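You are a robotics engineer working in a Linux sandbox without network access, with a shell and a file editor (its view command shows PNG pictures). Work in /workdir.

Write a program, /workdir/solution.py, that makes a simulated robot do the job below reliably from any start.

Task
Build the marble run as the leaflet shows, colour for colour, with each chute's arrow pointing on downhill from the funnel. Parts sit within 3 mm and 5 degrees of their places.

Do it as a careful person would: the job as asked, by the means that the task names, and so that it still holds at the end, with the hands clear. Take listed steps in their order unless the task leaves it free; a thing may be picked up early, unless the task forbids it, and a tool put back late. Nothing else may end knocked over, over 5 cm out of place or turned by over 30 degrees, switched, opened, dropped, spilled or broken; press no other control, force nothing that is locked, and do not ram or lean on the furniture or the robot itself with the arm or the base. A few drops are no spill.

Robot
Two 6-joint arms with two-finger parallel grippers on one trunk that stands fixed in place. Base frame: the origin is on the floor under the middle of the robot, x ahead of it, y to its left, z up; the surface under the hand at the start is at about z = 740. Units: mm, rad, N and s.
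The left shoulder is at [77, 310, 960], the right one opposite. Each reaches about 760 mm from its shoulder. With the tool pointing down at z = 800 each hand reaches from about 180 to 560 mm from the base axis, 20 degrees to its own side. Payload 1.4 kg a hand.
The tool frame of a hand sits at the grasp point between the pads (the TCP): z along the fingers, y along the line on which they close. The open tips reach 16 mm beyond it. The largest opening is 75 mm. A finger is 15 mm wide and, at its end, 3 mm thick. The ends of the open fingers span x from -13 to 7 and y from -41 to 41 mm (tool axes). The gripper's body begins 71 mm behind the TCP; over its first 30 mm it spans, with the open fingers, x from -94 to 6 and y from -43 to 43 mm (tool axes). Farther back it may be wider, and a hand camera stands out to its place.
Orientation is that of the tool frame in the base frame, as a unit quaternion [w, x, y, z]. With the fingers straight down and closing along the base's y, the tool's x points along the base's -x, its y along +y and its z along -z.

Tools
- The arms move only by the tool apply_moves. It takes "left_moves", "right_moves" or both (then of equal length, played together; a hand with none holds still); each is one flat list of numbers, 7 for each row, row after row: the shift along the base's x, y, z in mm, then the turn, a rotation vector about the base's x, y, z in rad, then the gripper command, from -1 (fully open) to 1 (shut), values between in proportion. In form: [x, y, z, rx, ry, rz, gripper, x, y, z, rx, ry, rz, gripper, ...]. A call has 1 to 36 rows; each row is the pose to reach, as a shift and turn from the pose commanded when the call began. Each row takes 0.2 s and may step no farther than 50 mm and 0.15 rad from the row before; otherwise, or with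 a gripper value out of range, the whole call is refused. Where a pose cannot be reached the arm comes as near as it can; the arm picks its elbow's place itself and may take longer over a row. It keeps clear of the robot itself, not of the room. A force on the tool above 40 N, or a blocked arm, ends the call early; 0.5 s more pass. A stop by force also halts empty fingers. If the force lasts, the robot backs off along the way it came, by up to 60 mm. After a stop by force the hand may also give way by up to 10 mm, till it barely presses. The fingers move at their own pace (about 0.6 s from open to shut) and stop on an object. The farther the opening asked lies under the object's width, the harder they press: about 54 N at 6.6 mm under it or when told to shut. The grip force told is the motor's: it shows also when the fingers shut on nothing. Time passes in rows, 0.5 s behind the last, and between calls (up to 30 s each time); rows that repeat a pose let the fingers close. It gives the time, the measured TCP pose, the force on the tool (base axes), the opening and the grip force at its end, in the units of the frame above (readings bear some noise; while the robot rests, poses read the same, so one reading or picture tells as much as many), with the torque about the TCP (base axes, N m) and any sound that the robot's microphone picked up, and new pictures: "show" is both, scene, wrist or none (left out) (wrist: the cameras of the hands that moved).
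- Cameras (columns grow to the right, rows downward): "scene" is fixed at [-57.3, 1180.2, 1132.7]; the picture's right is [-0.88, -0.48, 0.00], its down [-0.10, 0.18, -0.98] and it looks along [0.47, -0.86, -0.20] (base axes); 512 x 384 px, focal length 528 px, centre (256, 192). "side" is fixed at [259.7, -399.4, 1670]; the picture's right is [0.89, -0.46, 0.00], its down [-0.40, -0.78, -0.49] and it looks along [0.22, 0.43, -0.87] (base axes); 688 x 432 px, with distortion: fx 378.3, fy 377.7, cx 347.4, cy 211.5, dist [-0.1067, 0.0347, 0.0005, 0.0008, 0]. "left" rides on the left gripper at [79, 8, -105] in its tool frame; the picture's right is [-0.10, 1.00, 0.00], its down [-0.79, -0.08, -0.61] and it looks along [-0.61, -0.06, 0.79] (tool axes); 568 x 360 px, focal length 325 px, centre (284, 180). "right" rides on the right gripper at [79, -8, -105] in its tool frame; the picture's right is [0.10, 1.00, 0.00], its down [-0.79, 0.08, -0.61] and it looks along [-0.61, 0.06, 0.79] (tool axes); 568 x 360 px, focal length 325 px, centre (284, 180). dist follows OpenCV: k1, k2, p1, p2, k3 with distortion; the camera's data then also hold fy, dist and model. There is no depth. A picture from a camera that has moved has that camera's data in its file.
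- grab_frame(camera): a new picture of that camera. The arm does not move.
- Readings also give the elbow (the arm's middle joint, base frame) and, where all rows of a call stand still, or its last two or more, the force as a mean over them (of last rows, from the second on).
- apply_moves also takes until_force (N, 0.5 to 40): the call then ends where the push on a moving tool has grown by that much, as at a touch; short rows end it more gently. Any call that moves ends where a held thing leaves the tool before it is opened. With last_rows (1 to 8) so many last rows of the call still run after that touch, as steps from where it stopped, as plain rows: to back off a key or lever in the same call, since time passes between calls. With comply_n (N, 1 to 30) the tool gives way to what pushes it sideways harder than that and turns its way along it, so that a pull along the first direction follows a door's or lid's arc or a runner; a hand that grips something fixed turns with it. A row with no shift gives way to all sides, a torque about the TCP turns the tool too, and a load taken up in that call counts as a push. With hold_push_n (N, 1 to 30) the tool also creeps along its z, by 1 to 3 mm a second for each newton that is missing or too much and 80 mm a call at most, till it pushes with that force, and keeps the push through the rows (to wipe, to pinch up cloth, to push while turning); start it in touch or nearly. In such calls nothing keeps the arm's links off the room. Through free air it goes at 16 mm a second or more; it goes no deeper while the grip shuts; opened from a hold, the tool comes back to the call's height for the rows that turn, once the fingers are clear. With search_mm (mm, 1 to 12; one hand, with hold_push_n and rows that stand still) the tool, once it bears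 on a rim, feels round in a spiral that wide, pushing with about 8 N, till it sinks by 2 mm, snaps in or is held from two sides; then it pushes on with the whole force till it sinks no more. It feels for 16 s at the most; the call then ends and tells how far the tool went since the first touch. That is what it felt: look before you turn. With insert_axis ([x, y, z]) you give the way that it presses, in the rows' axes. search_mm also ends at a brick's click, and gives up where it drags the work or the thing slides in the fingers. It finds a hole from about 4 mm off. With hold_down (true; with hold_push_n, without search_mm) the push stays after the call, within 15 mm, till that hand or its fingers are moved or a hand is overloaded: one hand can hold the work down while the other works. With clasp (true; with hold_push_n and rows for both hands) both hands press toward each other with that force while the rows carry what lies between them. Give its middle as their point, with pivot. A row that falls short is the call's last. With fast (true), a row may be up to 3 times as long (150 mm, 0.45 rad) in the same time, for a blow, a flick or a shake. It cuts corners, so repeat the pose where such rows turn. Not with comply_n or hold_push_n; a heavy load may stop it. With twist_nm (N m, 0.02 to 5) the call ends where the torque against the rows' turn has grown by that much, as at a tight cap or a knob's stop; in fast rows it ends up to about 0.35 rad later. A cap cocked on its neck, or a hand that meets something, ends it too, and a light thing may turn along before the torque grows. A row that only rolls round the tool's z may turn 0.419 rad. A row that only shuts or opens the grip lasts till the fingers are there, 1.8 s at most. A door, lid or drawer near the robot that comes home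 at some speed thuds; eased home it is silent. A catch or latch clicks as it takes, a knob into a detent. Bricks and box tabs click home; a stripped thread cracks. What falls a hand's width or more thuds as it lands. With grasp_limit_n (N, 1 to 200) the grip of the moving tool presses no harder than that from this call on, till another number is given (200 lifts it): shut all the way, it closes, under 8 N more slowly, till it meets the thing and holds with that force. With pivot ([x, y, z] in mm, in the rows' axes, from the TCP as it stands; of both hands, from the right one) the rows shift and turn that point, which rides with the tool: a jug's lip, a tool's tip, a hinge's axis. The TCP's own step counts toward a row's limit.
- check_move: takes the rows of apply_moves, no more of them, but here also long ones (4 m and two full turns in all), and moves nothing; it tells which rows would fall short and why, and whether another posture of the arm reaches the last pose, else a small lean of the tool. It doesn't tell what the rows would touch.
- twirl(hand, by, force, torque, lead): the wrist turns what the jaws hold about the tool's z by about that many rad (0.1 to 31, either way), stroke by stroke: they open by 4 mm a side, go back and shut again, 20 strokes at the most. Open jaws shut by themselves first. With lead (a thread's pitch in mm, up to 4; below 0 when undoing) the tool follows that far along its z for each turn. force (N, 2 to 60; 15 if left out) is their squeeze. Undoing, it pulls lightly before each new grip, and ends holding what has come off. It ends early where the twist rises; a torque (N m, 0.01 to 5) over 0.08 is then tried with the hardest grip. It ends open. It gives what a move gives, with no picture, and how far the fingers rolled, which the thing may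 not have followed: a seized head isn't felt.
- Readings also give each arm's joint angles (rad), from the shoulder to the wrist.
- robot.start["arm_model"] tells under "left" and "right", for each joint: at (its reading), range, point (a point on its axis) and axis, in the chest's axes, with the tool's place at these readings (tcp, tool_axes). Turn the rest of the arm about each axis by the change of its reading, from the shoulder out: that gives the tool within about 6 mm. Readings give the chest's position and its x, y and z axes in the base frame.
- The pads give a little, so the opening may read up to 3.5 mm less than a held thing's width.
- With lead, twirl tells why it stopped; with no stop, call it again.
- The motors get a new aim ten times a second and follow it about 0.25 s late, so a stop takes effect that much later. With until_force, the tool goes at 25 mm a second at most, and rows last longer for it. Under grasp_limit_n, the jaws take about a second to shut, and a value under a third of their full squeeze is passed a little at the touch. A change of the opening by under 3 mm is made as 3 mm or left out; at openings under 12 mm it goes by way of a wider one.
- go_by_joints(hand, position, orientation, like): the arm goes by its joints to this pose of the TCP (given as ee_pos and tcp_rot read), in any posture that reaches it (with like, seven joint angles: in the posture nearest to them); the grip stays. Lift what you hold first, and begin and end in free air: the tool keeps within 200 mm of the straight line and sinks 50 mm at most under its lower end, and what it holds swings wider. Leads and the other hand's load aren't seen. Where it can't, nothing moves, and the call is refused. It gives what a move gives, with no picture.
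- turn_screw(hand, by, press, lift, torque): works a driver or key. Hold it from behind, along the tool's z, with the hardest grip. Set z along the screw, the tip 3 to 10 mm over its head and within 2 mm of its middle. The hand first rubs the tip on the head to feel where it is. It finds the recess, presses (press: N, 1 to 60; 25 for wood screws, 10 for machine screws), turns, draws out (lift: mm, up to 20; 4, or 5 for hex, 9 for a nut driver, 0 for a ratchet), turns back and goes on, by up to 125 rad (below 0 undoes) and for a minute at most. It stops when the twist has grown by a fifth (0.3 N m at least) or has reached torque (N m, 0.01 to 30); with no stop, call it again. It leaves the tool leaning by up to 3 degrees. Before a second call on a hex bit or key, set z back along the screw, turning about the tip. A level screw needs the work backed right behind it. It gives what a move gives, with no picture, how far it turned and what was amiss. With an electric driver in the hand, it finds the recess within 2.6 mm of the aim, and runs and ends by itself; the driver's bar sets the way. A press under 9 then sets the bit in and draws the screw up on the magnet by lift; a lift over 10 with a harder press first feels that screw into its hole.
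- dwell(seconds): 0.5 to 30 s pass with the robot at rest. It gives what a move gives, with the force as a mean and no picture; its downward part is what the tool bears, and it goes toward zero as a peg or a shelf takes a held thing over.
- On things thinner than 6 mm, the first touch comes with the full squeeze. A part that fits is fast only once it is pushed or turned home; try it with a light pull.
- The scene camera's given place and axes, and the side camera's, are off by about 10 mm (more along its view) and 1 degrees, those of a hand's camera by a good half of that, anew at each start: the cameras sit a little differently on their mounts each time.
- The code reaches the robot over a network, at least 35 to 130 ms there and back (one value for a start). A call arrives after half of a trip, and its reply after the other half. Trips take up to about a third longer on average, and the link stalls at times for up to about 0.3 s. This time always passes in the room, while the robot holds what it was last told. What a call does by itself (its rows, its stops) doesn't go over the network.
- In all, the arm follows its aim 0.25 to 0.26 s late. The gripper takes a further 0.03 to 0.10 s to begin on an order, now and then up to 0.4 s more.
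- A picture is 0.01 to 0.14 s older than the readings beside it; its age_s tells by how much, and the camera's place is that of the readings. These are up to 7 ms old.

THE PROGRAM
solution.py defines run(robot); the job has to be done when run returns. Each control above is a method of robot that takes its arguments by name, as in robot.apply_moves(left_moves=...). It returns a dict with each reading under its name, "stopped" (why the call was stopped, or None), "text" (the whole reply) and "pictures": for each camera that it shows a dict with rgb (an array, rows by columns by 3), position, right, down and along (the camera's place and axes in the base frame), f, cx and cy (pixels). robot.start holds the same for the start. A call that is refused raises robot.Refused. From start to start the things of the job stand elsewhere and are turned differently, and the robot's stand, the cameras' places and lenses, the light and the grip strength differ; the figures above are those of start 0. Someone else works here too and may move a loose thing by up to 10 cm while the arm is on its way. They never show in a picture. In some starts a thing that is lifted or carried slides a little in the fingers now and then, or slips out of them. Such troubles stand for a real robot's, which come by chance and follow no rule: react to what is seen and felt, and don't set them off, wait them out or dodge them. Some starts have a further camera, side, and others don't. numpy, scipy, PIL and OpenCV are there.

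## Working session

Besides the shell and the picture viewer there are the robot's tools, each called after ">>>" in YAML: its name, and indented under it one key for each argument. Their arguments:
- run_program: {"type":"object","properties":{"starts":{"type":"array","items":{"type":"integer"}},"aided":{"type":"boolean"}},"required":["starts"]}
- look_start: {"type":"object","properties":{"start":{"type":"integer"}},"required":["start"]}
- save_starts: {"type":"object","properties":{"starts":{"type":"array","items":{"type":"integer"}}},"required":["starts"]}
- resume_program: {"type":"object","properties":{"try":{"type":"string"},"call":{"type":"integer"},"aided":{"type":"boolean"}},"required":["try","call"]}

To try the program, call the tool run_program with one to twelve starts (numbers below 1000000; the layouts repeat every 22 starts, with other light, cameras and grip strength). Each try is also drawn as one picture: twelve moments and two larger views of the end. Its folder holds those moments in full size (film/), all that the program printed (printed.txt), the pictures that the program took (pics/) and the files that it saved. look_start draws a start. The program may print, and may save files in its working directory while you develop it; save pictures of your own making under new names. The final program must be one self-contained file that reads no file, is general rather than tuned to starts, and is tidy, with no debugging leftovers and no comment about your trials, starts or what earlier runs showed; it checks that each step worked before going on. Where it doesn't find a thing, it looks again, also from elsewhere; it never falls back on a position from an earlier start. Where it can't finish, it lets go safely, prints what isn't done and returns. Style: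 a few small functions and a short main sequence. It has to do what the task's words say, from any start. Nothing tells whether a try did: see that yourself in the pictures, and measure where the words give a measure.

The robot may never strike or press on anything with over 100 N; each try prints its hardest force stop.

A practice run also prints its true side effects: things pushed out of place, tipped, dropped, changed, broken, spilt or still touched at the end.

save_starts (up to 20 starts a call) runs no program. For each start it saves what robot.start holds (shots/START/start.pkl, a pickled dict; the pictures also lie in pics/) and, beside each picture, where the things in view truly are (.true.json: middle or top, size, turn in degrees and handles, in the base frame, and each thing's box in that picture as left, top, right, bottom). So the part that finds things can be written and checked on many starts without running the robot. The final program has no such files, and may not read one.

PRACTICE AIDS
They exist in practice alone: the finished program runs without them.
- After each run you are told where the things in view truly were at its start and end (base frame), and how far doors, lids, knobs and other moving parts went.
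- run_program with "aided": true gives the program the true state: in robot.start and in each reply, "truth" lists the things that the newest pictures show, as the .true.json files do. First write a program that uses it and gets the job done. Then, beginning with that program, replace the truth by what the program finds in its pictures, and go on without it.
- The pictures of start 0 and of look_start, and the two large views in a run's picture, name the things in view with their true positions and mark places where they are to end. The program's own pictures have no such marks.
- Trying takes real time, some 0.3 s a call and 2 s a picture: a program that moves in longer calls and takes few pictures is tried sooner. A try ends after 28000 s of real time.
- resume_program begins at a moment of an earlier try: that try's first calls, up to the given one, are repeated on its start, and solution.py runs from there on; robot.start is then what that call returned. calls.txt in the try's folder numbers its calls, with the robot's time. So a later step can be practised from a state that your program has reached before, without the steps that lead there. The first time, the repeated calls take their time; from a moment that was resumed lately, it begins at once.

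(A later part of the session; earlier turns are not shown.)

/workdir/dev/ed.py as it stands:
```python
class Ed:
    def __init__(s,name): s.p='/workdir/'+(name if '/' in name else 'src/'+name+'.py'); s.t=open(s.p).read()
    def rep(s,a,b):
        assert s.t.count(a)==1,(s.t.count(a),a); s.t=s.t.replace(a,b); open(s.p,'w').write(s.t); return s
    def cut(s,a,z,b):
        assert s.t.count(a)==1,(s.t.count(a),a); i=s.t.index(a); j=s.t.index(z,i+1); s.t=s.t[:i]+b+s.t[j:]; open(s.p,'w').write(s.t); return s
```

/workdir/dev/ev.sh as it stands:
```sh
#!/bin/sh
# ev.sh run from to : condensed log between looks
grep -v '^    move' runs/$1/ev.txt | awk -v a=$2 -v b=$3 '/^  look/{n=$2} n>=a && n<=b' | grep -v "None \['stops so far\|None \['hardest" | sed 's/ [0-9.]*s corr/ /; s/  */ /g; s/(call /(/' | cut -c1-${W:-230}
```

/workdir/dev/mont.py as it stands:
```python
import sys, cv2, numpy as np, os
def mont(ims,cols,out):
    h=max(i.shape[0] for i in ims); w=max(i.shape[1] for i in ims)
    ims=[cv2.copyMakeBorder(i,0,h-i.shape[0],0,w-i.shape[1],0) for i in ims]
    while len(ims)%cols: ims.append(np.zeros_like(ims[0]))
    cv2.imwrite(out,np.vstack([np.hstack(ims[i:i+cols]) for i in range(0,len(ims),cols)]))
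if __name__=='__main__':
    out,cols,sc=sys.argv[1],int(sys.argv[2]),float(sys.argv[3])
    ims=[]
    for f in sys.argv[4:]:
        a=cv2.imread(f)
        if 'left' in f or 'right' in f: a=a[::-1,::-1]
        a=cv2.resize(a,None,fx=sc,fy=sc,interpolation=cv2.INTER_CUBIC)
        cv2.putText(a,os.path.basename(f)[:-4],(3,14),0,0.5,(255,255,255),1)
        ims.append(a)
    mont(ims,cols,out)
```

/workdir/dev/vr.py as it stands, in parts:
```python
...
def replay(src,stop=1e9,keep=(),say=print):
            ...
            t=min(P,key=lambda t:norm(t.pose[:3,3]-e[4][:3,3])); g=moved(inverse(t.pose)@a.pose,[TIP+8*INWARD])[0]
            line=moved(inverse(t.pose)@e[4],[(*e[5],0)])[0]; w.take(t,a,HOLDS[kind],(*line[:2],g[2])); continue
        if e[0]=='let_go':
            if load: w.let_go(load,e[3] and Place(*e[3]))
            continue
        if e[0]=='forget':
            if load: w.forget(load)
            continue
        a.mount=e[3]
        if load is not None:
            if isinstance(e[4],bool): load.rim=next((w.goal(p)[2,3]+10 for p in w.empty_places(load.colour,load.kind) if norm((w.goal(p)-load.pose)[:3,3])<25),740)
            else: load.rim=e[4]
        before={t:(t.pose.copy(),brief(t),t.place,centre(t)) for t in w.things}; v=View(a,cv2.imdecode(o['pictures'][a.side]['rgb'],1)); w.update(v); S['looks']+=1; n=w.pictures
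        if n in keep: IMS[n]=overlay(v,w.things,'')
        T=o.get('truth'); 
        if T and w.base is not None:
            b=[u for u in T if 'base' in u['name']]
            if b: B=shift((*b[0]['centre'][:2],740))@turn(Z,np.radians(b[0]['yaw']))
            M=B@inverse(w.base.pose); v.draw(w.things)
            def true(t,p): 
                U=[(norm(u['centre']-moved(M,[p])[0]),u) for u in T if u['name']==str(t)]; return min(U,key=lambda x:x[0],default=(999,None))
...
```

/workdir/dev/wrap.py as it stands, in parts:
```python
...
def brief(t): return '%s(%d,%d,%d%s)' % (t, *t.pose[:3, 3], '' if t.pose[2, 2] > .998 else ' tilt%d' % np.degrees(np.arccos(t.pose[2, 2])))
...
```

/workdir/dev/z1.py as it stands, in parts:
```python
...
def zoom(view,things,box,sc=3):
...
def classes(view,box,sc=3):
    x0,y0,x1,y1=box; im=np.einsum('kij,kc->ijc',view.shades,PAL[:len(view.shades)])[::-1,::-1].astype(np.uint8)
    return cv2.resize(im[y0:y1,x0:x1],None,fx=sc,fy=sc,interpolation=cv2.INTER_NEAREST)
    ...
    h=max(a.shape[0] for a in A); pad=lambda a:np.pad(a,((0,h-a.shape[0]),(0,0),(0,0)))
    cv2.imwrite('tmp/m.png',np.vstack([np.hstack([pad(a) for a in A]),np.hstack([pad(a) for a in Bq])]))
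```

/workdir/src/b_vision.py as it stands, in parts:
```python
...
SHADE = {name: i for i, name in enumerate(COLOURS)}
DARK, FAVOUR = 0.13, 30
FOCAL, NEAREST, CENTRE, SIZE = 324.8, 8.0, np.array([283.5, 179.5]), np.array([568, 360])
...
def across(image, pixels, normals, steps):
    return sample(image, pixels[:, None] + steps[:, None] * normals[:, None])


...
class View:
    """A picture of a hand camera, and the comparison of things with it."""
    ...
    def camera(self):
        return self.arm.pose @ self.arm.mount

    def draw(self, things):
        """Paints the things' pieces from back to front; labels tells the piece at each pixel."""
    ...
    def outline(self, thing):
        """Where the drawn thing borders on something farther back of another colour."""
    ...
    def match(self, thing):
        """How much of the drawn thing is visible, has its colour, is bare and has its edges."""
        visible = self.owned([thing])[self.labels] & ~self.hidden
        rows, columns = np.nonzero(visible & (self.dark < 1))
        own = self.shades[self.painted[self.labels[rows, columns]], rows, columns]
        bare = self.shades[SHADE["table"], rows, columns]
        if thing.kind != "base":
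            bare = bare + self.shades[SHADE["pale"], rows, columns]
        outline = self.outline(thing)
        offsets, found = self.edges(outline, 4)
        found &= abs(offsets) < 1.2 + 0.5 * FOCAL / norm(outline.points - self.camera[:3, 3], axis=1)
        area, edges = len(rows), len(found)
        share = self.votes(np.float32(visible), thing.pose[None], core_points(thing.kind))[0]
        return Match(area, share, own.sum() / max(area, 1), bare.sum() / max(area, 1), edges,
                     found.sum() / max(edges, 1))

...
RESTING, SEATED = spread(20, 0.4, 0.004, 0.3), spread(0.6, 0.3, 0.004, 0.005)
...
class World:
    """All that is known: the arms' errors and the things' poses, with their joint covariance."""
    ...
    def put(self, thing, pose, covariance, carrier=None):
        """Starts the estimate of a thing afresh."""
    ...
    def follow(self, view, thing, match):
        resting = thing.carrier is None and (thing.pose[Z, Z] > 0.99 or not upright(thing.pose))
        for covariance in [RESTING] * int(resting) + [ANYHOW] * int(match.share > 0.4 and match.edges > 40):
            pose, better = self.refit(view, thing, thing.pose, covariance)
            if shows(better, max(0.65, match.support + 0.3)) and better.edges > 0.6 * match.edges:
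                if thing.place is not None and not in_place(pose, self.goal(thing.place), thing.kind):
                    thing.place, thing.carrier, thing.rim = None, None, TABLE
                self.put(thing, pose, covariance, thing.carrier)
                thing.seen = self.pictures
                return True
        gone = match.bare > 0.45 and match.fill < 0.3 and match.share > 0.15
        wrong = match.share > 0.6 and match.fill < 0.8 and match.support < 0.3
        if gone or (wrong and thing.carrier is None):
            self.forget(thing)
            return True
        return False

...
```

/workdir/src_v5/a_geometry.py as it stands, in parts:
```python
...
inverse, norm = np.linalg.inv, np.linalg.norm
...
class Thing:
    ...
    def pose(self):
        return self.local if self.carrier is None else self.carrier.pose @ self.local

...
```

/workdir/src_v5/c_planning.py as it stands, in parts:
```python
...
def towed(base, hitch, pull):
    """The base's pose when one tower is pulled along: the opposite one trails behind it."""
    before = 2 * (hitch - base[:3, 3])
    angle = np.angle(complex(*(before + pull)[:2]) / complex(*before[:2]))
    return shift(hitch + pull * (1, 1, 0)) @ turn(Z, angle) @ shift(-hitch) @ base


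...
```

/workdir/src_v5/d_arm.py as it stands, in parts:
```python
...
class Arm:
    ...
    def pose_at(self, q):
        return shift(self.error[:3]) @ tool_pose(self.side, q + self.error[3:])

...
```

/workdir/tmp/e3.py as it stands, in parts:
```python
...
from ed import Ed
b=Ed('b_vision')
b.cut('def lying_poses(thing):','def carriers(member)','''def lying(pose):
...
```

```bash
cd /workdir; export OPENBLAS_NUM_THREADS=1; A=$(ls -d runs/028_* | grep -v start49); (time python dev/vs.py -v -n $A) 2>&1 | cut -c1-330
```

```text
028_start44 15 14 6
   l co11/p37:-0.9,-0.4,-1.0 co20/p47:-1.6,-0.0,-0.3 co38/p30:-1.4,0.2,-0.1 co52/p46:1.7,-0.0,-0.5 ch108/p44:0.6,0.6,-0.4,y-1.2 tu128/p29:-0.1,0.2,0.4 fu142/p50:1.1,-0.5,-1.4
   r co29/p20:-1.4,-0.1,-1.1 co45/p44:0.8,-0.2,-0.2 co89/p59:-2.0,-0.6,0.9 ch99/p27:-0.0,-0.4,-0.6,y-0.1 tu118/p53:-1.1,-0.6,0.8 tu135/p30:-0.7,-0.1,-0.3
028_start44 15 14
   27 r held yellow column err [-5.2  0.6  0.7] tilt 3/0
   61 r UNSEATED green column(519,100,759)
028_start45 13 12 34
   l co10/p49:-0.2,-0.6,-0.9 co20/p49:-0.6,0.0,0.6 co34/p30:-0.9,-0.2,-0.3 co60/p51:2.3,-0.1,-0.3 ch117/p54:-1.3,-0.0,0.2,y2.4 tu153/p31:-0.6,0.8,-0.2 fu169/p57:0.1,0.8,-0.0
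   r co27/p30:-2.1,0.0,0.5 co50/p44:-0.7,-0.3,-0.5 ch106/p34:-2.5,-0.4,0.8,y-0.2 tu135/p55:-6.5,-1.1,2.5 tu160/p36:1.7,-0.7,-0.3
028_start45 13 12
   72 l UNSEATED blue column(611,-38,807 tilt8)
   78 r FALSE -yellow column(532,14,760) FALSE -blue column(630,-35,760)
   79 r FALSE -green column(582,112,760)
   80 r askew blue column(604,-40,740)
   85 l FALSE +green column(576,122,740) d24
   86 l askew blue column(603,-37,739) askew green column(577,123,740)
   99 r askew red column(676,64,859)
   100 r askew blue column(607,-39,739) FALSE -red column(679,65,760)
   101 r askew blue column(607,-38,739)
   102 r askew blue column(608,-39,740)
   103 r askew blue column(609,-39,740)
   104 r held purple chute err [-9.5 -6.2  3.6] tilt 1/1
028_start46 14 4 13
   l co48/p31:-0.3,0.2,-1.6
   r co11/p65:-1.6,0.5,0.0 co20/p47:-0.8,-0.5,-0.7 co40/p38:-0.5,0.5,-0.5
028_start46 14 4
   31 r held blue column err [ 1.2  0.8 -1. ] tilt 2/5
   50 l held green column err [ 0.1 -0.  -4.2] tilt 9/1
   56 l FALSE -blue column(471,288,739)
   62 l FALSE -blue column(470,288,739)
   68 l FALSE -blue column(469,288,740)
   87 l FALSE -blue column(470,288,740)
   94 l FALSE -blue column(469,288,740)
028_start55 15 14 17
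   l co9/p37:-2.4,-0.5,0.1 co18/p47:0.3,-0.3,-0.7 co37/p30:-1.6,-0.4,-0.2 co46/p49:-0.0,0.3,-0.2 co56/p37:-0.4,0.2,0.0 ch111/p45:1.9,0.4,-0.6,y-1.5 tu146/p30:0.9,-0.1,0.0 fu160/p47:0.0,0.6,-1.3
   r co27/p24:-3.0,0.2,-1.0 ch83/p15:-0.0,0.0,0.7,y-0.9 co90/p56:-3.0,-0.5,1.4 ch101/p23:-0.4,0.3,-0.3,y0.7 tu126/p50:-4.4,-1.2,1.7 tu153/p30:-0.8,-0.4,0.7
028_start55 15 14
   22 l not adopted blue column(636,8,759)
   25 r held yellow column err [-4.6 -1.3 -0. ] tilt 7/0
   49 l not adopted blue column(636,9,807)
   66 r UNSEATED green column(496,99,760)
   68 r askew yellow column(485,-13,758 tilt5)
   73 r askew yellow column(493,-11,758 tilt5)
   74 r askew yellow column(492,-13,758 tilt5)
   75 r askew yellow column(492,-14,758 tilt5)
   125 r held pink turret err [-3.8 -2.4  2.8] tilt 1/1
028_start58 15 14 3
   l co9/p37:-2.5,0.3,-0.0 co21/p53:0.5,0.2,-0.5 co37/p31:-1.2,-0.4,-0.3 co53/p54:1.5,0.6,-0.9 co62/p44:2.7,0.2,-0.5 ch115/p45:1.5,0.4,-0.9,y-1.4 tu134/p55:1.7,-0.2,-0.8 tu142/p30:-0.3,-0.1,0.6 fu159/p50:-0.9,-0.0,-1.4
   r co30/p37:-0.7,-0.2,-0.9 ch87/p30:-0.0,-0.5,0.1,y-0.3 co95/p65:-1.0,-0.4,0.1 ch104/p45:-0.1,-0.4,0.1,y-0.4 tu150/p57:0.1,0.1,-0.1
028_start58 15 14
   69 l UNSEATED yellow column(569,-10,763)
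   71 l FALSE -green column(537,94,760)
   73 r FALSE +pink turret(747,-205,739) d25
028_start60 15 13 21
   l co10/p37:-0.9,0.2,-0.9 co17/p47:-0.2,0.5,-0.9 co38/p30:-2.3,-0.5,-0.3 co46/p49:0.5,-0.1,-0.1 co53/p37:-1.8,-0.7,0.4 ch108/p45:1.6,1.2,-0.7,y-1.9 tu129/p31:-0.6,0.1,-0.6 fu148/p49:0.0,0.6,-0.9
   r co29/p30:-1.1,0.5,-0.4 ch78/p23:0.4,-1.0,-0.5,y0.2 co87/p61:0.2,-0.8,0.5 ch98/p25:0.3,0.0,0.2,y0.1 tu121/p51:-1.6,-0.7,0.5 tu138/p29:0.9,-0.1,-0.2
028_start60 15 13
   3 r ARROW orange chute 1
   68 r FALSE -blue column(630,6,808) FALSE -yellow column(525,-27,760) FALSE -blue column(630,6,760)
   76 r UNSEATED green column(473,82,762)
   77 r FALSE +yellow column(502,-9,739) d35
   78 r askew yellow column(495,-20,740)
   79 r askew yellow column(495,-21,740)
   92 r askew yellow column(495,-20,740)
   128 l askew yellow column(491,-21,740)
   131 l askew yellow column(491,-22,740)
   153 l askew yellow column(492,-21,740)
   154 r askew yellow column(497,-17,740)
028_start61 15 14 2
   l co9/p49:-0.9,0.1,-0.6 co19/p51:-0.6,-1.0,-0.3 co41/p31:-1.4,-0.3,-0.2 co59/p51:1.9,1.0,-0.4 ch81/p26:0.4,0.2,-0.4,y-0.3 ch109/p53:-0.1,-0.2,0.4,y-0.3 tu166/p30:0.7,0.4,-0.7 tu174/p37:0.2,-0.3,-0.5 fu182/p58:-0.4,-0.5,0.4
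   r co30/p37:-1.2,-0.5,-0.6 co51/p47:0.7,0.2,-0.2 co90/p60:-1.6,-0.9,1.0 ch100/p36:0.9,-0.6,-0.3,y-0.3 tu118/p52:-3.9,-0.8,1.7 tu142/p50:-3.3,-0.9,1.5
028_start61 15 14
   66 l UNSEATED red column(655,76,808 tilt6)
   67 l askew red column(656,76,808 tilt6)
028_start62 15 2 21
   l co14/p44:-1.0,0.2,-0.6 co23/p57:1.0,-0.3,-0.4 co43/p29:-1.8,-1.2,-0.9 co51/p59:3.0,0.1,-0.2 co74/p60:2.2,-0.0,-0.1 co109/p47:1.0,0.3,-0.3 ch132/p26:-1.0,-0.5,0.4,y-1.2 co147/p47:-0.4,-0.5,-0.6 ch167/p53:1.5,-0.0,-0.2,y-0.6
   r co33/p44:-1.3,-0.4,-0.3 ch155/p45:1.4,-0.3,0.0,y0.2
028_start62 15 2
   1 l ARROW purple chute 0
   116 l UNSEATED yellow column(544,-44,762)
   117 l askew yellow column(527,-38,765 tilt10) FALSE -green column(548,58,760)
   119 l askew yellow column(513,-39,765 tilt8)
   121 r UNSEATED red column(644,71,812)
   127 l FALSE +green column(516,6,739) d66 FALSE +yellow column(499,-144,739) d107 FALSE -yellow column(512,-38,
   128 l askew green column(515,6,740)
   129 l askew green column(510,-27,740)
   177 l held pink turret err [ 2.7 -1.8 -3.8] tilt 14/14 FALSE -pink turret(669,-308,739)
   182 l askew pink turret(601,20,739) FALSE +purple chute(466,-84,739) d3
   183 l askew pink turret(601,19,740) ARROW purple chute 9 FALSE +yellow column(514,-109,739) d14
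   184 r askew pink turret(601,20,740)
028_start63 15 14 0
   l co10/p37:-1.6,0.6,-0.1 co24/p45:1.6,0.3,-0.7 co42/p30:-0.8,-0.0,-1.0 co49/p44:1.5,-0.0,-1.4 co58/p38:-0.9,0.1,0.2 ch110/p46:1.2,0.4,-0.6,y-1.2 tu131/p30:-0.7,-0.2,0.3 fu149/p49:-2.3,-1.3,-1.3
   r co34/p30:-1.9,-1.2,0.3 co88/p57:0.0,-0.9,-0.1 ch99/p25:-0.1,-0.0,-0.2,y-0.3 tu122/p53:0.2,-0.6,0.7 tu140/p31:0.0,-1.2,-0.1
028_start63 15 14
028_start64 14 6 5
   l co11/p34:-0.0,0.6,-1.7 co29/p48:-1.0,0.3,0.6 co48/p31:-1.4,-0.1,-0.1 co59/p44:1.7,0.1,-1.2 co68/p36:1.9,1.0,-0.9
   r co39/p30:0.5,0.5,-0.9 ch88/p26:0.5,-0.8,-0.5,y0.7
028_start64 14 6
   29 l held blue column err [-1.2  1.1  0.8] tilt 1/4
   91 r UNSEATED yellow column(502,-1,745 tilt7)
   92 r askew yellow column(502,0,744 tilt7)
   93 l askew yellow column(500,-17,744 tilt7)
   94 l askew yellow column(499,-16,744 tilt7)
028_start65 15 14 1
   l co9/p44:-1.4,-0.1,-0.5 co35/p30:-1.6,-0.7,-0.2 co51/p48:0.3,-0.0,-0.1 ch75/p26:0.4,0.5,-0.5,y-0.7 ch105/p54:1.8,0.8,0.2,y-1.7 tu131/p30:-0.1,0.1,0.2 fu148/p55:1.5,-0.1,-0.4
   r co18/p44:-0.9,-0.2,-0.6 co27/p30:-2.3,-0.3,0.1 co44/p47:0.8,-1.0,-0.3 co85/p58:1.3,-0.5,-0.2 ch95/p27:-0.9,0.3,0.3,y1.0 tu123/p54:-1.8,0.1,0.2 tu138/p30:0.6,-0.1,0.3
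028_start65 15 14
   58 r UNSEATED green column(511,31,760 tilt4)
column 73 mean [-0.43 -0.11 -0.34  0.  ] rms [1.46 0.49 0.66 0.  ] max [2.97 1.23 1.67 0.  ]
turret 25 mean [-0.77 -0.3   0.34  0.  ] rms [2.06 0.58 0.88 0.  ] max [6.52 1.19 2.54 0.  ]
funnel 8 mean [-0.1  -0.04 -0.8   0.  ] rms [1.11 0.66 1.03 0.  ] max [2.28 1.27 1.41 0.  ]
chute 25 mean [ 0.32  0.   -0.13 -0.37] rms [1.09 0.51 0.47 1.  ] max [2.54 1.23 0.93 2.4 ]
notes 123

real	3m36.263s
user	6m43.040s
sys	0m1.638s
```

```bash
cd /workdir; export OPENBLAS_NUM_THREADS=1; python - <<'E'
import sys; sys.path.insert(0,'dev')
from ed import Ed
e=Ed('dev/vr.py')
e.rep('''        a.mount=e[3]
''','''        a.mount=e[3]
        if load is None and o[a.side+'_grasp_force']>20 and 30<a.gap<40 and w.base is not None:
            P=[t for t in w.things if t.place and norm((t.pose-a.pose)[:2,3])<35]
            if P: t=min(P,key=lambda t:norm((t.pose-a.pose)[:2,3])); w.put(w.base,towed(w.base.pose,t.pose[:3,3],(a.pose-a.pose_at(a.last_look))[:3,3]),RESTING)
''')
E
cat > dev/q1.py <<'E'
import sys; sys.path.insert(0,'dev')
from z1 import *
r,n,name=sys.argv[1:4]
_f=World.recheck
def recheck(w,v):
    if w.pictures==int(n):
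        v.draw(w.things)
        for t in w.things:
            m=v.match(t)
            if m.area: print(brief(t),np.round(m,2).tolist())
        box=(150,30,420,330); cv2.imwrite('tmp/m.png',np.hstack([zoom(v,w.things,box,2),classes(v,box,2)]))
    return _f(w,v)
World.recheck=recheck
replay('runs/'+r,int(n),say=lambda *a:0)
E
python dev/q1.py 028_start46 56 x
```

```text
white base(613,48,740) [5350.0, 0.52, 0.66, 0.2, 107.0, 0.4]
blue column(646,-21,760) [1735.0, 0.75, 0.99, 0.0, 26.0, 1.0]
blue column(471,288,739) [548.0, 1.0, 0.03, 0.91, 154.0, 0.81]
green column(579,118,760) [3301.0, 0.75, 0.99, 0.0, 59.0, 0.95]
pink turret(417,197,740) [2323.0, 0.08, 0.93, 0.07, 46.0, 1.0]
red column(453,389,739) [8988.0, 0.5, 0.96, 0.04, 86.0, 0.99]
red column(683,81,760) [1217.0, 0.62, 0.92, 0.07, 17.0, 1.0]
orange chute(604,269,739) [2515.0, 0.28, 0.85, 0.15, 80.0, 0.92]
```

View /workdir/tmp/m.png

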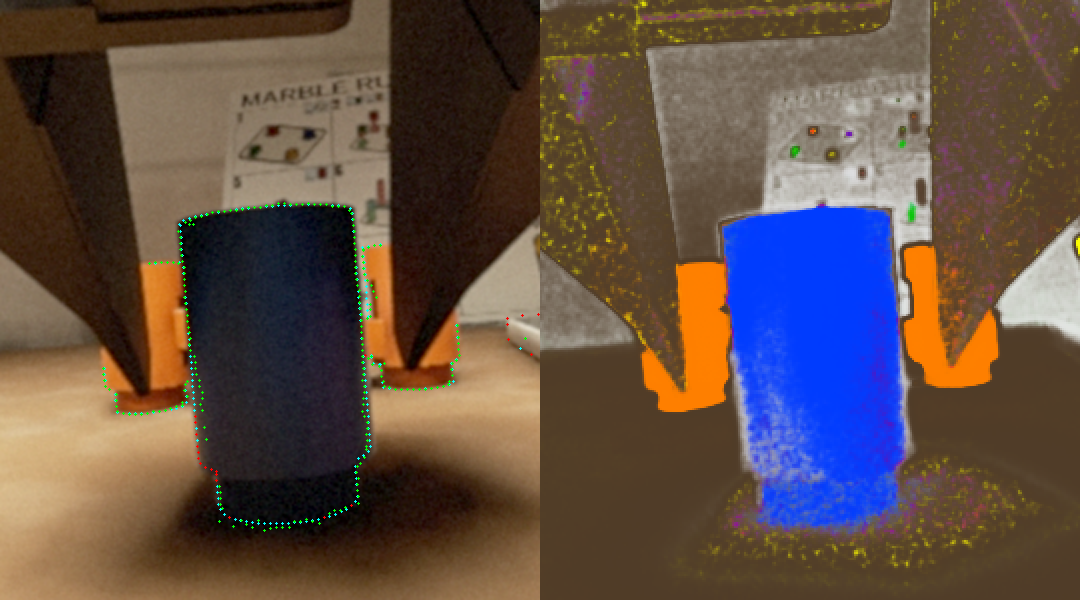

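```bash
cd /workdir; export OPENBLAS_NUM_THREADS=1; python - <<'E'
import sys; sys.path.insert(0,'dev')
from ed import Ed
e=Ed('b_vision')
e.cut('''        rows, columns = np.nonzero(visible & (self.dark < 1))''','''        outline = self.outline(thing)''','''        rows, columns = np.nonzero(visible)
        own, lit = self.shades[self.painted[self.labels[visible]], rows, columns], 1 - self.dark[visible]
        background = [SHADE["table"]] + [SHADE["pale"]] * (thing.kind != "base")
        bare = lit @ sum(self.shades[shade][visible] for shade in background)
''')
e.rep('''        area, edges = len(rows), len(found)''','''        area, edges = np.maximum(lit, own).sum(), len(found)''')
e.rep('bare.sum() / max(area, 1)','bare / max(area, 1)')
e.rep('''        gone = match.bare > 0.45 and match.fill < 0.3 and match.share > 0.15
        wrong = match.share > 0.6 and match.fill < 0.8 and match.support < 0.3
        if gone or (wrong and thing.carrier is None):''','''        gone = match.bare > 0.45 and match.fill < 0.3 and match.share > 0.15
        wrong = match.share > 0.6 and match.fill < 0.8 and thing.carrier is None
        if match.support < 0.3 and (gone or wrong):''')
E
A=$(ls -d runs/028_* | grep -v start49); (time python dev/vs.py -n $A) 2>&1 | cut -c1-330
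```

```text
028_start44 15 14
   27 r held yellow column err [-5.2  0.6  0.7] tilt 3/0
   106 l held orange chute err [ 1.9 -3.2 -2.6] tilt 2/2
028_start45 15 14
   134 r held pink turret err [-5.  -5.1  2.6] tilt 1/1
028_start46 15 4
   31 r held blue column err [ 1.2  0.8 -1. ] tilt 2/5
   50 l held green column err [ 0.1 -0.  -4.2] tilt 9/1
028_start55 15 14
   22 l not adopted blue column(636,8,759)
   25 r held yellow column err [-4.6 -1.3 -0. ] tilt 7/0
   49 l not adopted blue column(636,9,807)
   125 r held pink turret err [-3.6 -2.3  2.7] tilt 1/1
028_start58 15 14
028_start60 15 14
   3 r ARROW orange chute 1
028_start61 15 14
028_start62 15 2
   1 l ARROW purple chute 0
   177 l held pink turret err [ 3.1 -1.5 -3.5] tilt 13/14 FALSE -pink turret(668,-309,739)
   182 l askew pink turret(600,19,739) FALSE +purple chute(464,-84,739) d4
   183 l askew pink turret(600,18,740) ARROW purple chute 9 FALSE +green column(563,83,739) d13
   184 r askew pink turret(599,20,740)
   186 r askew pink turret(599,21,740)
   187 r askew pink turret(600,21,740)
   188 r askew pink turret(599,21,740)
   189 r askew pink turret(599,22,740)
   190 l askew pink turret(599,20,740)
   193 l askew pink turret(599,19,740)
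028_start63 15 14
028_start64 14 6
   29 l held blue column err [-1.2  1.1  0.8] tilt 1/4
   91 r UNSEATED yellow column(502,-1,745 tilt7)
   92 r askew yellow column(502,0,744 tilt7)
   93 l askew yellow column(500,-17,744 tilt7)
   94 l askew yellow column(499,-16,744 tilt7)
028_start65 15 14
column 74 mean [-0.36 -0.11 -0.34  0.  ] rms [1.43 0.48 0.64 0.  ] max [2.97 1.23 1.67 0.  ]
turret 25 mean [-0.7  -0.31  0.31  0.  ] rms [2.   0.58 0.85 0.  ] max [6.01 1.19 2.24 0.  ]
funnel 8 mean [-0.31 -0.05 -0.82  0.  ] rms [1.01 0.62 1.06 0.  ] max [2.28 1.27 1.48 0.  ]
chute 27 mean [ 0.47  0.02 -0.22 -0.42] rms [0.94 0.48 0.45 0.91] max [1.97 1.22 0.91 1.9 ]
notes 46

real	3m7.167s
user	5m55.091s
sys	0m1.170s
```

```bash
cd /workdir; export OPENBLAS_NUM_THREADS=1; python dev/z1.py 028_start45:135:185:100:385:340 028_start55:126:185:100:385:340 028_start61:118:185:100:385:340; cp tmp/m.png tmp/m1.png; W=200 sh dev/ev.sh 028_start64 86 96;  python dev/q1.py 028_start64 91 x
```

```text
 look 86 (250) r [-1.4 -3.4 -2.3] 0.5deg held s0.98 chg 0.7mm 0.6deg viserr [ 0.8 1.6 -1. ]
 look 87 (252) r [-1.4 2. 1. ] 0.3deg held s0.98 chg 0.2mm 0.1deg viserr [ 1.2 1.1 -0.1]
 look 88 (254) r [ 0.2 -0.2 -0. ] 0.1deg ?yellow column a3047 v0.62 f0.78 s0.52 held s0.92 chg 0.2mm 0.3deg viserr [ 0.2 1.4 -1. ]
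 look 89 (257) r [ 0.1 -0.7 -0.4] 0.1deg ?red column a1236 v0.46 f0.75 s0.58 held s0.90 chg 0.1mm 0.1deg viserr [ 0.4 0.8 -0.8]
 look 90 (262) r [-0.1 0.3 -0.1] 0.1deg held s0.91 chg 0.1mm 0.1deg viserr [ 0.4 1.2 -0.3]
 homed 0.7 [ 0.3 0.1 -0.4 0.4 0.1 0.2]
 look 91 (265) r [-0.1 -0. 0.3] 0.1deg ~yellow column(493,-13,760)>yellow column(503,-2,748 tilt4) held s0.94 chg 0.6mm 0.1deg viserr [ 1.3 0.4 -0.9]
 look 92 (267) r [-0.3 0.4 -0.1] 0.1deg ~teal chute(489,41,808)>teal chute(489,40,807)
 CARRIED teal chute(489,40,807) seated [-0.2 -0. -0.9]
TROUBLE no part can be brought to its place
TROUBLE no part can be brought to its place
 look 93 (274) l [-1.1 -0.9 1.5] 0.6deg ?red column a930 v0.75 f0.58 s0.53
 look 94 (276) l [ 0.2 -1.2 2.7] 0.5deg ~yellow column(504,-1,747 tilt5)>yellow column(492,-13,759) ?red column a242 v0.19 f0.34 s0.44
 look 95 (280) r [ 1.8 -0.5 2.7] 0.5deg ?yellow column a873 v0.49 f0.68 s0.40
 look 96 (282) r [1. 1.8 2.6] 0.4deg ?white base a8764 v0.56 f0.90 s0.58
errors [ 3.2 3.2 3. -0.2 -0.6 0.8 -0.4 -1.2 5.4] [-5.3 3.4 2.8 -0.8 -0.4 0.2 -0.4 -0.6 1.4] 15
PLAN t480 call 282 red column(705,-119,739) right cost 13 pitch 62 z 47 to [596.8 101.9 856.4] (('red',), 2) margins 0.59 0.68
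white base(542,43,740) [23849.88, 0.39, 0.93, 0.0, 130.0, 0.77]
blue column(600,-9,760) [2746.0, 0.86, 0.97, 0.03, 31.0, 1.0]
green column(485,96,760) [3368.0, 0.75, 0.97, 0.01, 33.0, 0.91]
purple chute(550,-153,740) [5344.74, 0.14, 0.99, 0.01, 60.0, 1.0]
yellow funnel(772,231,739) [591.0, 0.42, 0.78, 0.22, 26.0, 0.85]
yellow column(490,-14,760) [4143.07, 0.64, 0.83, 0.16, 46.0, 0.46]
blue column(600,-9,808) [1402.0, 0.31, 0.95, 0.05, 19.0, 1.0]
pink turret(513,302,740) [1795.0, 1.0, 0.91, 0.09, 54.0, 1.0]
red column(594,101,808) [1735.0, 0.6, 0.89, 0.08, 28.0, 0.82]
red column(702,-119,739) [3922.66, 0.96, 0.92, 0.06, 63.0, 0.94]
teal chute(487,41,808) [19333.7, 0.92, 0.96, 0.02, 206.0, 0.97]
orange chute(615,255,739) [297.0, 0.12, 0.88, 0.09, 11.0, 1.0]
red column(595,100,760) [200.0, 0.09, 0.79, 0.19, 2.0, 1.0]
```

View /workdir/tmp/m1.png

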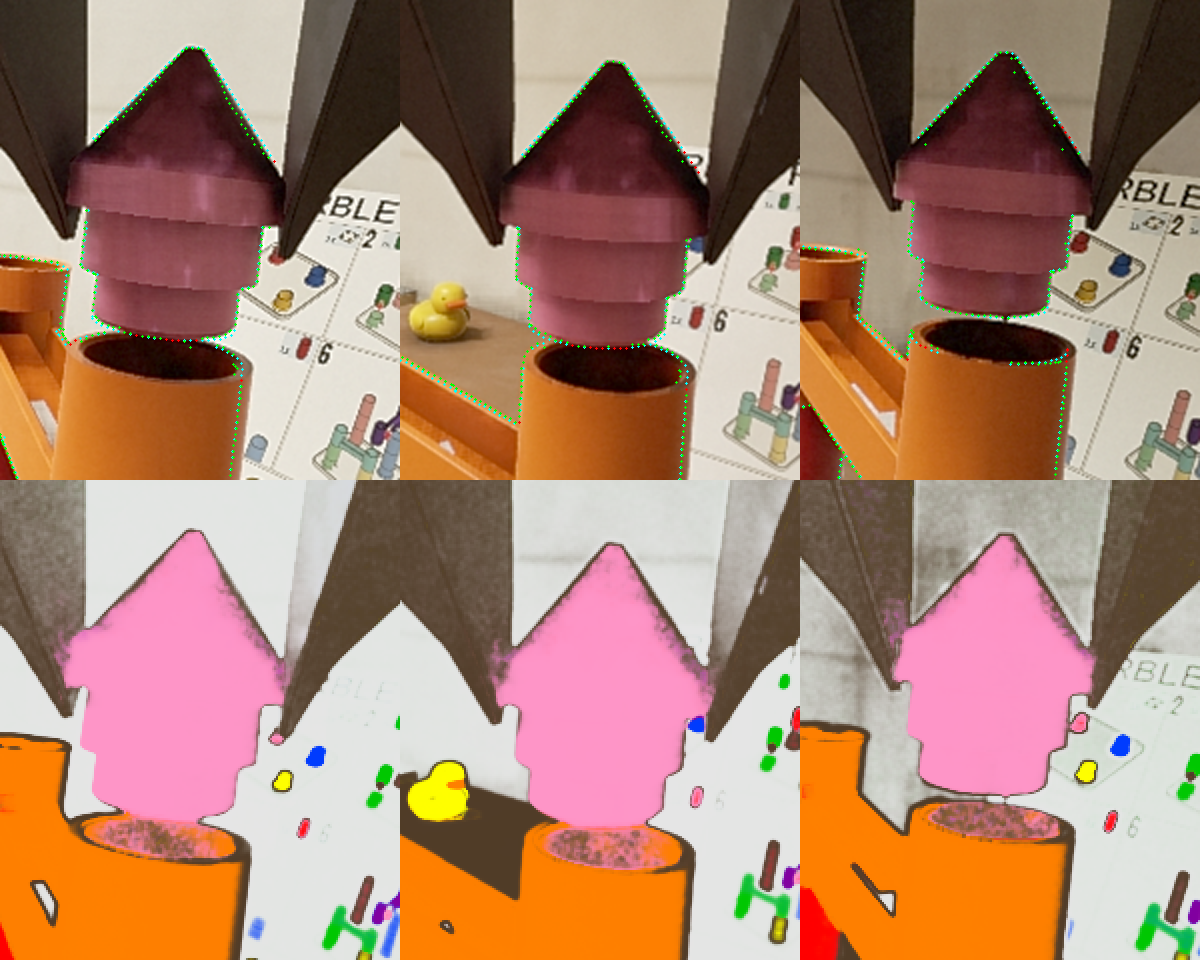

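```bash
cd /workdir; export OPENBLAS_NUM_THREADS=1; python - <<'E'
import sys; sys.path.insert(0,'dev')
from ed import Ed
e=Ed('b_vision')
e.cut('''        rough, fine = steps[i][best], np.arange(-2.5, 2.6, 0.25)''','''    def sensitivity''','''        offsets = steps[i][best]
        for _ in range(PASSES):
            offsets = offsets + self.step_in_light(outline.pixels + offsets[:, None] * outline.normals, outline.normals)
        return offsets, drops[np.arange(len(best)), best] > 0.4

    def step_in_light(self, pixels, normals):
        """How far along each normal the light turns from what is inside to what is outside."""
        light = across(self.light, pixels, normals, np.arange(-2.5, 2.6, 0.25))
        light = light - light[:, -2:].mean(1, keepdims=True)
        step = light[:, :2].mean(1, keepdims=True)
        share = np.clip((light * step).sum(2) / ((step * step).sum(2) + 1e-8), 0, 1)
        return 0.25 * (share.sum(1) - share[:, [0, -1]].mean(1)) - 2.5

''')
e.rep('DARK, FAVOUR = 0.13, 30\n','DARK, FAVOUR, PASSES = 0.13, 30, 1\n')
E
A="runs/028_start44 runs/028_start45 runs/028_start55 runs/028_start58 runs/028_start61 runs/028_start65 runs/028_start60 runs/028_start63"
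for P in 1 2 3; do echo P $P; SET="PASSES=$P" python dev/vs.py $A; done 2>&1 | cut -c1-330
```

```text
P 1
column 56 mean [-0.48 -0.15 -0.28  0.  ] rms [1.47 0.48 0.6  0.  ] max [2.85 1.25 1.42 0.  ]
turret 25 mean [-0.71 -0.31  0.31  0.  ] rms [2.   0.59 0.85 0.  ] max [5.98 1.2  2.25 0.  ]
funnel 8 mean [-0.17 -0.03 -0.86  0.  ] rms [1.03 0.65 1.04 0.  ] max [2.37 1.28 1.41 0.  ]
chute 23 mean [ 0.45  0.06 -0.23 -0.45] rms [0.88 0.48 0.47 0.93] max [1.96 1.22 0.95 1.9 ]
notes 20
P 2
column 56 mean [-0.59 -0.17 -0.34  0.  ] rms [1.52 0.48 0.63 0.  ] max [2.86 1.23 1.57 0.  ]
turret 25 mean [-0.26 -0.25  0.21  0.  ] rms [1.43 0.53 0.58 0.  ] max [5.09 1.25 1.72 0.  ]
funnel 8 mean [-0.37 -0.11 -0.94  0.  ] rms [1.19 0.62 1.14 0.  ] max [2.6  1.22 1.67 0.  ]
chute 23 mean [ 0.49  0.05 -0.26 -0.47] rms [0.9  0.45 0.47 0.9 ] max [1.91 1.18 0.93 1.88]
notes 20
P 3
column 56 mean [-0.61 -0.18 -0.31  0.  ] rms [1.56 0.49 0.62 0.  ] max [2.97 1.25 1.62 0.  ]
turret 25 mean [ 0.04 -0.18  0.09  0.  ] rms [1.13 0.45 0.45 0.  ] max [4.19 1.27 1.5  0.  ]
funnel 8 mean [-0.26 -0.17 -1.06  0.  ] rms [1.34 0.64 1.26 0.  ] max [2.73 1.24 1.81 0.  ]
chute 23 mean [ 0.47  0.03 -0.23 -0.43] rms [0.91 0.47 0.47 0.92] max [1.96 1.18 0.93 1.92]
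notes 12
```

```bash
cd /workdir; export OPENBLAS_NUM_THREADS=1; cat > tmp/set1.py <<'E'
_e=View.step_in_light
def edges(self, outline, reach):
        if not len(outline.pixels):
            return np.zeros(0), np.zeros(0, bool)
        steps, width = np.arange(-reach - 3, reach + 3.1, 0.5), 6
        shade = np.zeros((len(outline.pixels), len(steps) + 1), np.float32)
        for index in np.unique(outline.shades):
            own = outline.shades == index
            shade[own, 1:] = across(self.shades[index], outline.pixels[own], outline.normals[own], steps)
        sums, i = np.cumsum(shade, 1), np.arange(width, len(steps) - width)
        drops = (sums[:, i] - sums[:, i - width] - sums[:, i + width + 1] + sums[:, i + 1]) / width
        best = np.argmax(drops * (1 - 0.3 * (steps[i] / reach) ** 2), 1)
        offsets = steps[i][best]
        wide=np.arange(-3,6.1,.5); P=np.sqrt(across(self.light, outline.pixels + offsets[:, None] * outline.normals, outline.normals, wide))
        G=norm(P[:,4:]-P[:,:-4],axis=2); s=wide[2:-2]; sc=FOCAL/norm(outline.points-self.camera[:3,3],axis=1)[:,None]
        offsets=offsets+s[(G/(1+(s/np.where(s>0,1+SIG*sc,1.5))**2)).argmax(1)]
        offsets = offsets + self.step_in_light(outline.pixels + offsets[:, None] * outline.normals, outline.normals)
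        return offsets, drops[np.arange(len(best)), best] > 0.4
View.edges=edges
E
A="runs/028_start44 runs/028_start45 runs/028_start55 runs/028_start58 runs/028_start61 runs/028_start65 runs/028_start60 runs/028_start63"
for P in 1 2; do echo SIG $P; SET="SIG=$P;exec(open('tmp/set1.py').read())" python dev/vs.py $A; done 2>&1 | cut -c1-330
```

```text
SIG 1
column 56 mean [-0.67 -0.16 -0.26  0.  ] rms [1.56 0.48 0.56 0.  ] max [3.21 1.27 1.39 0.  ]
turret 25 mean [ 0.06 -0.12  0.1   0.  ] rms [0.67 0.41 0.37 0.  ] max [1.66 1.25 0.76 0.  ]
funnel 8 mean [-0.17 -0.22 -1.2   0.  ] rms [1.23 0.67 1.38 0.  ] max [2.37 1.31 2.07 0.  ]
chute 23 mean [ 0.61  0.02 -0.31 -0.44] rms [1.   0.49 0.51 0.89] max [2.05 1.09 0.99 1.8 ]
notes 27
SIG 2
column 56 mean [-0.72 -0.16 -0.25  0.  ] rms [1.64 0.47 0.56 0.  ] max [3.23 1.21 1.44 0.  ]
turret 25 mean [ 0.   -0.14  0.11  0.  ] rms [0.68 0.41 0.35 0.  ] max [1.76 1.25 0.79 0.  ]
funnel 8 mean [-0.07 -0.24 -1.27  0.  ] rms [1.2  0.68 1.46 0.  ] max [2.43 1.27 2.16 0.  ]
chute 23 mean [ 0.64 -0.01 -0.31 -0.41] rms [1.1  0.49 0.53 0.91] max [2.19 1.05 1.15 1.95]
notes 32
```

```bash
cd /workdir; export OPENBLAS_NUM_THREADS=1; A="runs/028_start44 runs/028_start45 runs/028_start55 runs/028_start58 runs/028_start61 runs/028_start65 runs/028_start60 runs/028_start63 runs/027_start10 runs/027_start12 runs/027_start8 runs/027_start15"
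SET="SIG=1;exec(open('tmp/set1.py').read())" python dev/vs.py -v -n $A 2>&1 | cut -c1-330 | sed 's/\(:[-0-9.]*\),[-0-9.]*,[-0-9.]*/\1/g'
```

```text
028_start44 15 14 6
   l co11/p37:-1.1 co20/p47:-1.7 co38/p30:-1.7 co52/p46:1.4 ch108/p44:0.3,y-1.1 tu128/p29:-0.4 fu142/p50:-1.1
   r co29/p20:-2.4 co45/p44:0.8 ch79/p25:-0.0,y-0.3 co89/p59:-1.5 ch99/p27:0.4,y-0.1 tu118/p53:-0.2 tu135/p30:-0.2
028_start44 15 14
   27 r held yellow column err [-7.3  1.2 -0.3] tilt 11/0
   106 l held orange chute err [ 2.4 -3.7 -3. ] tilt 2/2
028_start45 15 14 12
   l co10/p49:-0.6 co20/p49:-1.8 co34/p30:-1.6 co60/p51:1.5 ch87/p24:0.7,y-0.6 ch117/p54:1.3,y0.9 tu153/p31:-0.3 fu169/p57:1.9
   r co27/p30:-2.3 co50/p44:-0.8 co96/p61:-0.3 ch106/p34:0.1,y0.1 tu135/p54:-0.9 tu160/p36:1.4
028_start45 15 14
   32 l held green column err [-1.5 -0.7 -0.4] tilt 6/0
028_start55 15 14 8
   l co9/p37:-2.7 co18/p47:0.7 co37/p30:-1.7 co46/p49:-0.1 co56/p37:-0.5 ch111/p45:2.0,y-1.3 tu146/p30:0.6 fu160/p47:-0.1
   r co27/p24:-3.2 ch83/p15:0.0,y-1.0 co90/p56:-1.8 ch101/p23:-0.7,y0.9 tu126/p50:-0.4 tu153/p30:-0.2
028_start55 15 14
   22 l not adopted blue column(637,8,759)
   25 r held yellow column err [-4.6 -1.   0.2] tilt 7/0
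028_start58 15 14 1
   l co9/p37:-2.4 co21/p53:-0.2 co37/p31:-1.2 co53/p54:0.8 co62/p44:2.7 ch115/p45:1.7,y-1.4 tu134/p55:0.7 tu142/p30:0.0 fu159/p50:-0.6
   r co30/p36:-1.8 ch87/p30:0.2,y-0.2 co95/p65:0.7 ch104/p45:0.3,y-0.5 tu150/p57:0.5
028_start58 15 14
   28 r held yellow column err [0.6 1.2 1.4] tilt 5/0
028_start61 15 14 0
   l co9/p49:-1.6 co19/p51:-1.3 co41/p31:-1.3 co59/p51:1.5 ch81/p26:0.6,y-0.0 ch109/p53:0.6,y-0.8 tu166/p30:0.4 tu174/p37:0.2 fu182/p58:0.2
   r co30/p37:-2.0 co51/p47:0.6 co90/p60:-1.3 ch100/p36:1.0,y-0.3 tu118/p52:0.6 tu143/p50:0.8
028_start61 15 14
028_start65 15 14 0
   l co9/p44:-1.5 co35/p30:-1.6 co51/p48:1.6 ch75/p26:0.5,y-0.6 ch105/p54:2.0,y-1.8 tu131/p30:-0.2 fu148/p55:1.1
   r co18/p44:-0.7 co27/p30:-2.5 co44/p47:0.7 co85/p58:1.1 ch95/p27:-1.0,y1.1 tu123/p54:-1.7 tu138/p30:0.6
028_start65 15 14
028_start60 15 14 0
   l co10/p37:-1.0 co17/p47:-0.6 co38/p30:-1.9 co46/p49:0.8 co53/p37:-1.8 ch108/p45:1.8,y-1.6 tu129/p31:-0.8 fu148/p49:-0.4
   r co29/p30:-1.4 ch78/p23:0.8,y0.1 co87/p61:0.9 ch98/p25:-0.0,y0.2 tu121/p51:-0.3 tu138/p29:1.0
028_start60 15 14
028_start63 15 14 0
   l co10/p37:-2.7 co24/p45:2.2 co42/p30:-0.6 co49/p44:1.2 co58/p38:-0.6 ch110/p46:1.4,y-1.2 tu131/p30:-0.3 fu149/p49:-2.4
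   r co34/p30:-1.9 co88/p57:1.0 ch99/p25:-0.1,y-0.4 tu121/p53:0.8 tu140/p31:-0.2
028_start63 15 14
027_start10 15 14 5
   l co11/p37:-2.7 co25/p51:1.4 co43/p30:-2.0 co60/p37:-3.1 ch86/p17:0.2,y-0.2 ch126/p44:1.2,y-0.5 tu144/p30:-0.3 fu164/p51:-1.4
   r co34/p30:-1.7 co51/p55:0.5 co101/p57:0.4 ch115/p27:0.3,y-0.1 tu136/p54:-1.5 tu154/p30:0.5
027_start10 15 14
   32 r held yellow column err [-4.2 -0.4  2.6] tilt 0/0
   58 l held red column err [-2.5  1.5  1.3] tilt 4/0
   124 l held orange chute err [ 0.1 -0.8 -3. ] tilt 1/2
   163 l held yellow funnel err [ 0.4 -0.8 -2.8] tilt 1/1
027_start12 15 14 4
   l co22/p35:-0.7 co32/p44:-1.4 co47/p30:-0.6 co66/p37:1.8 ch115/p45:0.5,y-2.2 tu132/p30:0.1 fu152/p55:1.2
   r co40/p30:-0.8 co57/p44:-0.9 ch83/p25:0.1,y-0.2 co95/p64:-0.6 ch104/p37:-1.6,y0.7 tu124/p52:1.0 tu141/p30:0.4
027_start12 15 14
   32 l held blue column err [-1.9 -0.1 -0.6] tilt 5/0
   48 l held green column err [-0.7  0.3 -1.2] tilt 5/1
027_start8 15 14 2
   l co28/p51:3.1 co44/p30:-2.2 co61/p44:1.1 co100/p44:0.6 ch119/p44:0.4,y-1.3 tu139/p29:0.5 fu157/p51:0.4
   r co18/p72:-0.6 co36/p30:-2.0 co53/p47:1.4 ch88/p22:-0.4,y-0.1 ch111/p26:0.8,y0.1 tu128/p49:0.1 tu147/p60:1.2
027_start8 15 14
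   156 l held yellow funnel err [-2.5  0.2 -2.7] tilt 1/1
027_start15 15 14 8
   l co11/p37:-2.6 fu153/p53:-0.4
   r co23/p30:-1.5 co32/p30:-2.5 co42/p31:-1.0 co51/p37:-0.5 co58/p37:-0.8 ch74/p14:0.3,y-0.1 co84/p48:0.8 ch96/p30:0.0,y-0.8 ch108/p45:1.7,y0.3 tu127/p52:1.6 tu134/p23:-0.1 tu144/p37:0.4
027_start15 15 14
   9 l held red column err [ 2.2  0.3 -1.7] tilt 4/0
   50 r held blue column err [-0.   0.3 -0.7] tilt 8/1
   152 l held yellow funnel err [-0.4  0.8 -0.3] tilt 1/6
column 84 mean [-0.65 -0.11 -0.25  0.  ] rms [1.58 0.52 0.58 0.  ] max [3.21 1.27 1.4  0.  ]
turret 37 mean [ 0.15 -0.18  0.11  0.  ] rms [0.73 0.48 0.36 0.  ] max [1.66 1.32 0.76 0.  ]
funnel 12 mean [-0.13 -0.11 -1.23  0.  ] rms [1.15 0.61 1.48 0.  ] max [2.37 1.31 2.57 0.  ]
chute 35 mean [ 0.5   0.09 -0.28 -0.41] rms [0.95 0.53 0.53 0.87] max [2.05 1.38 1.11 2.17]
notes 46
```

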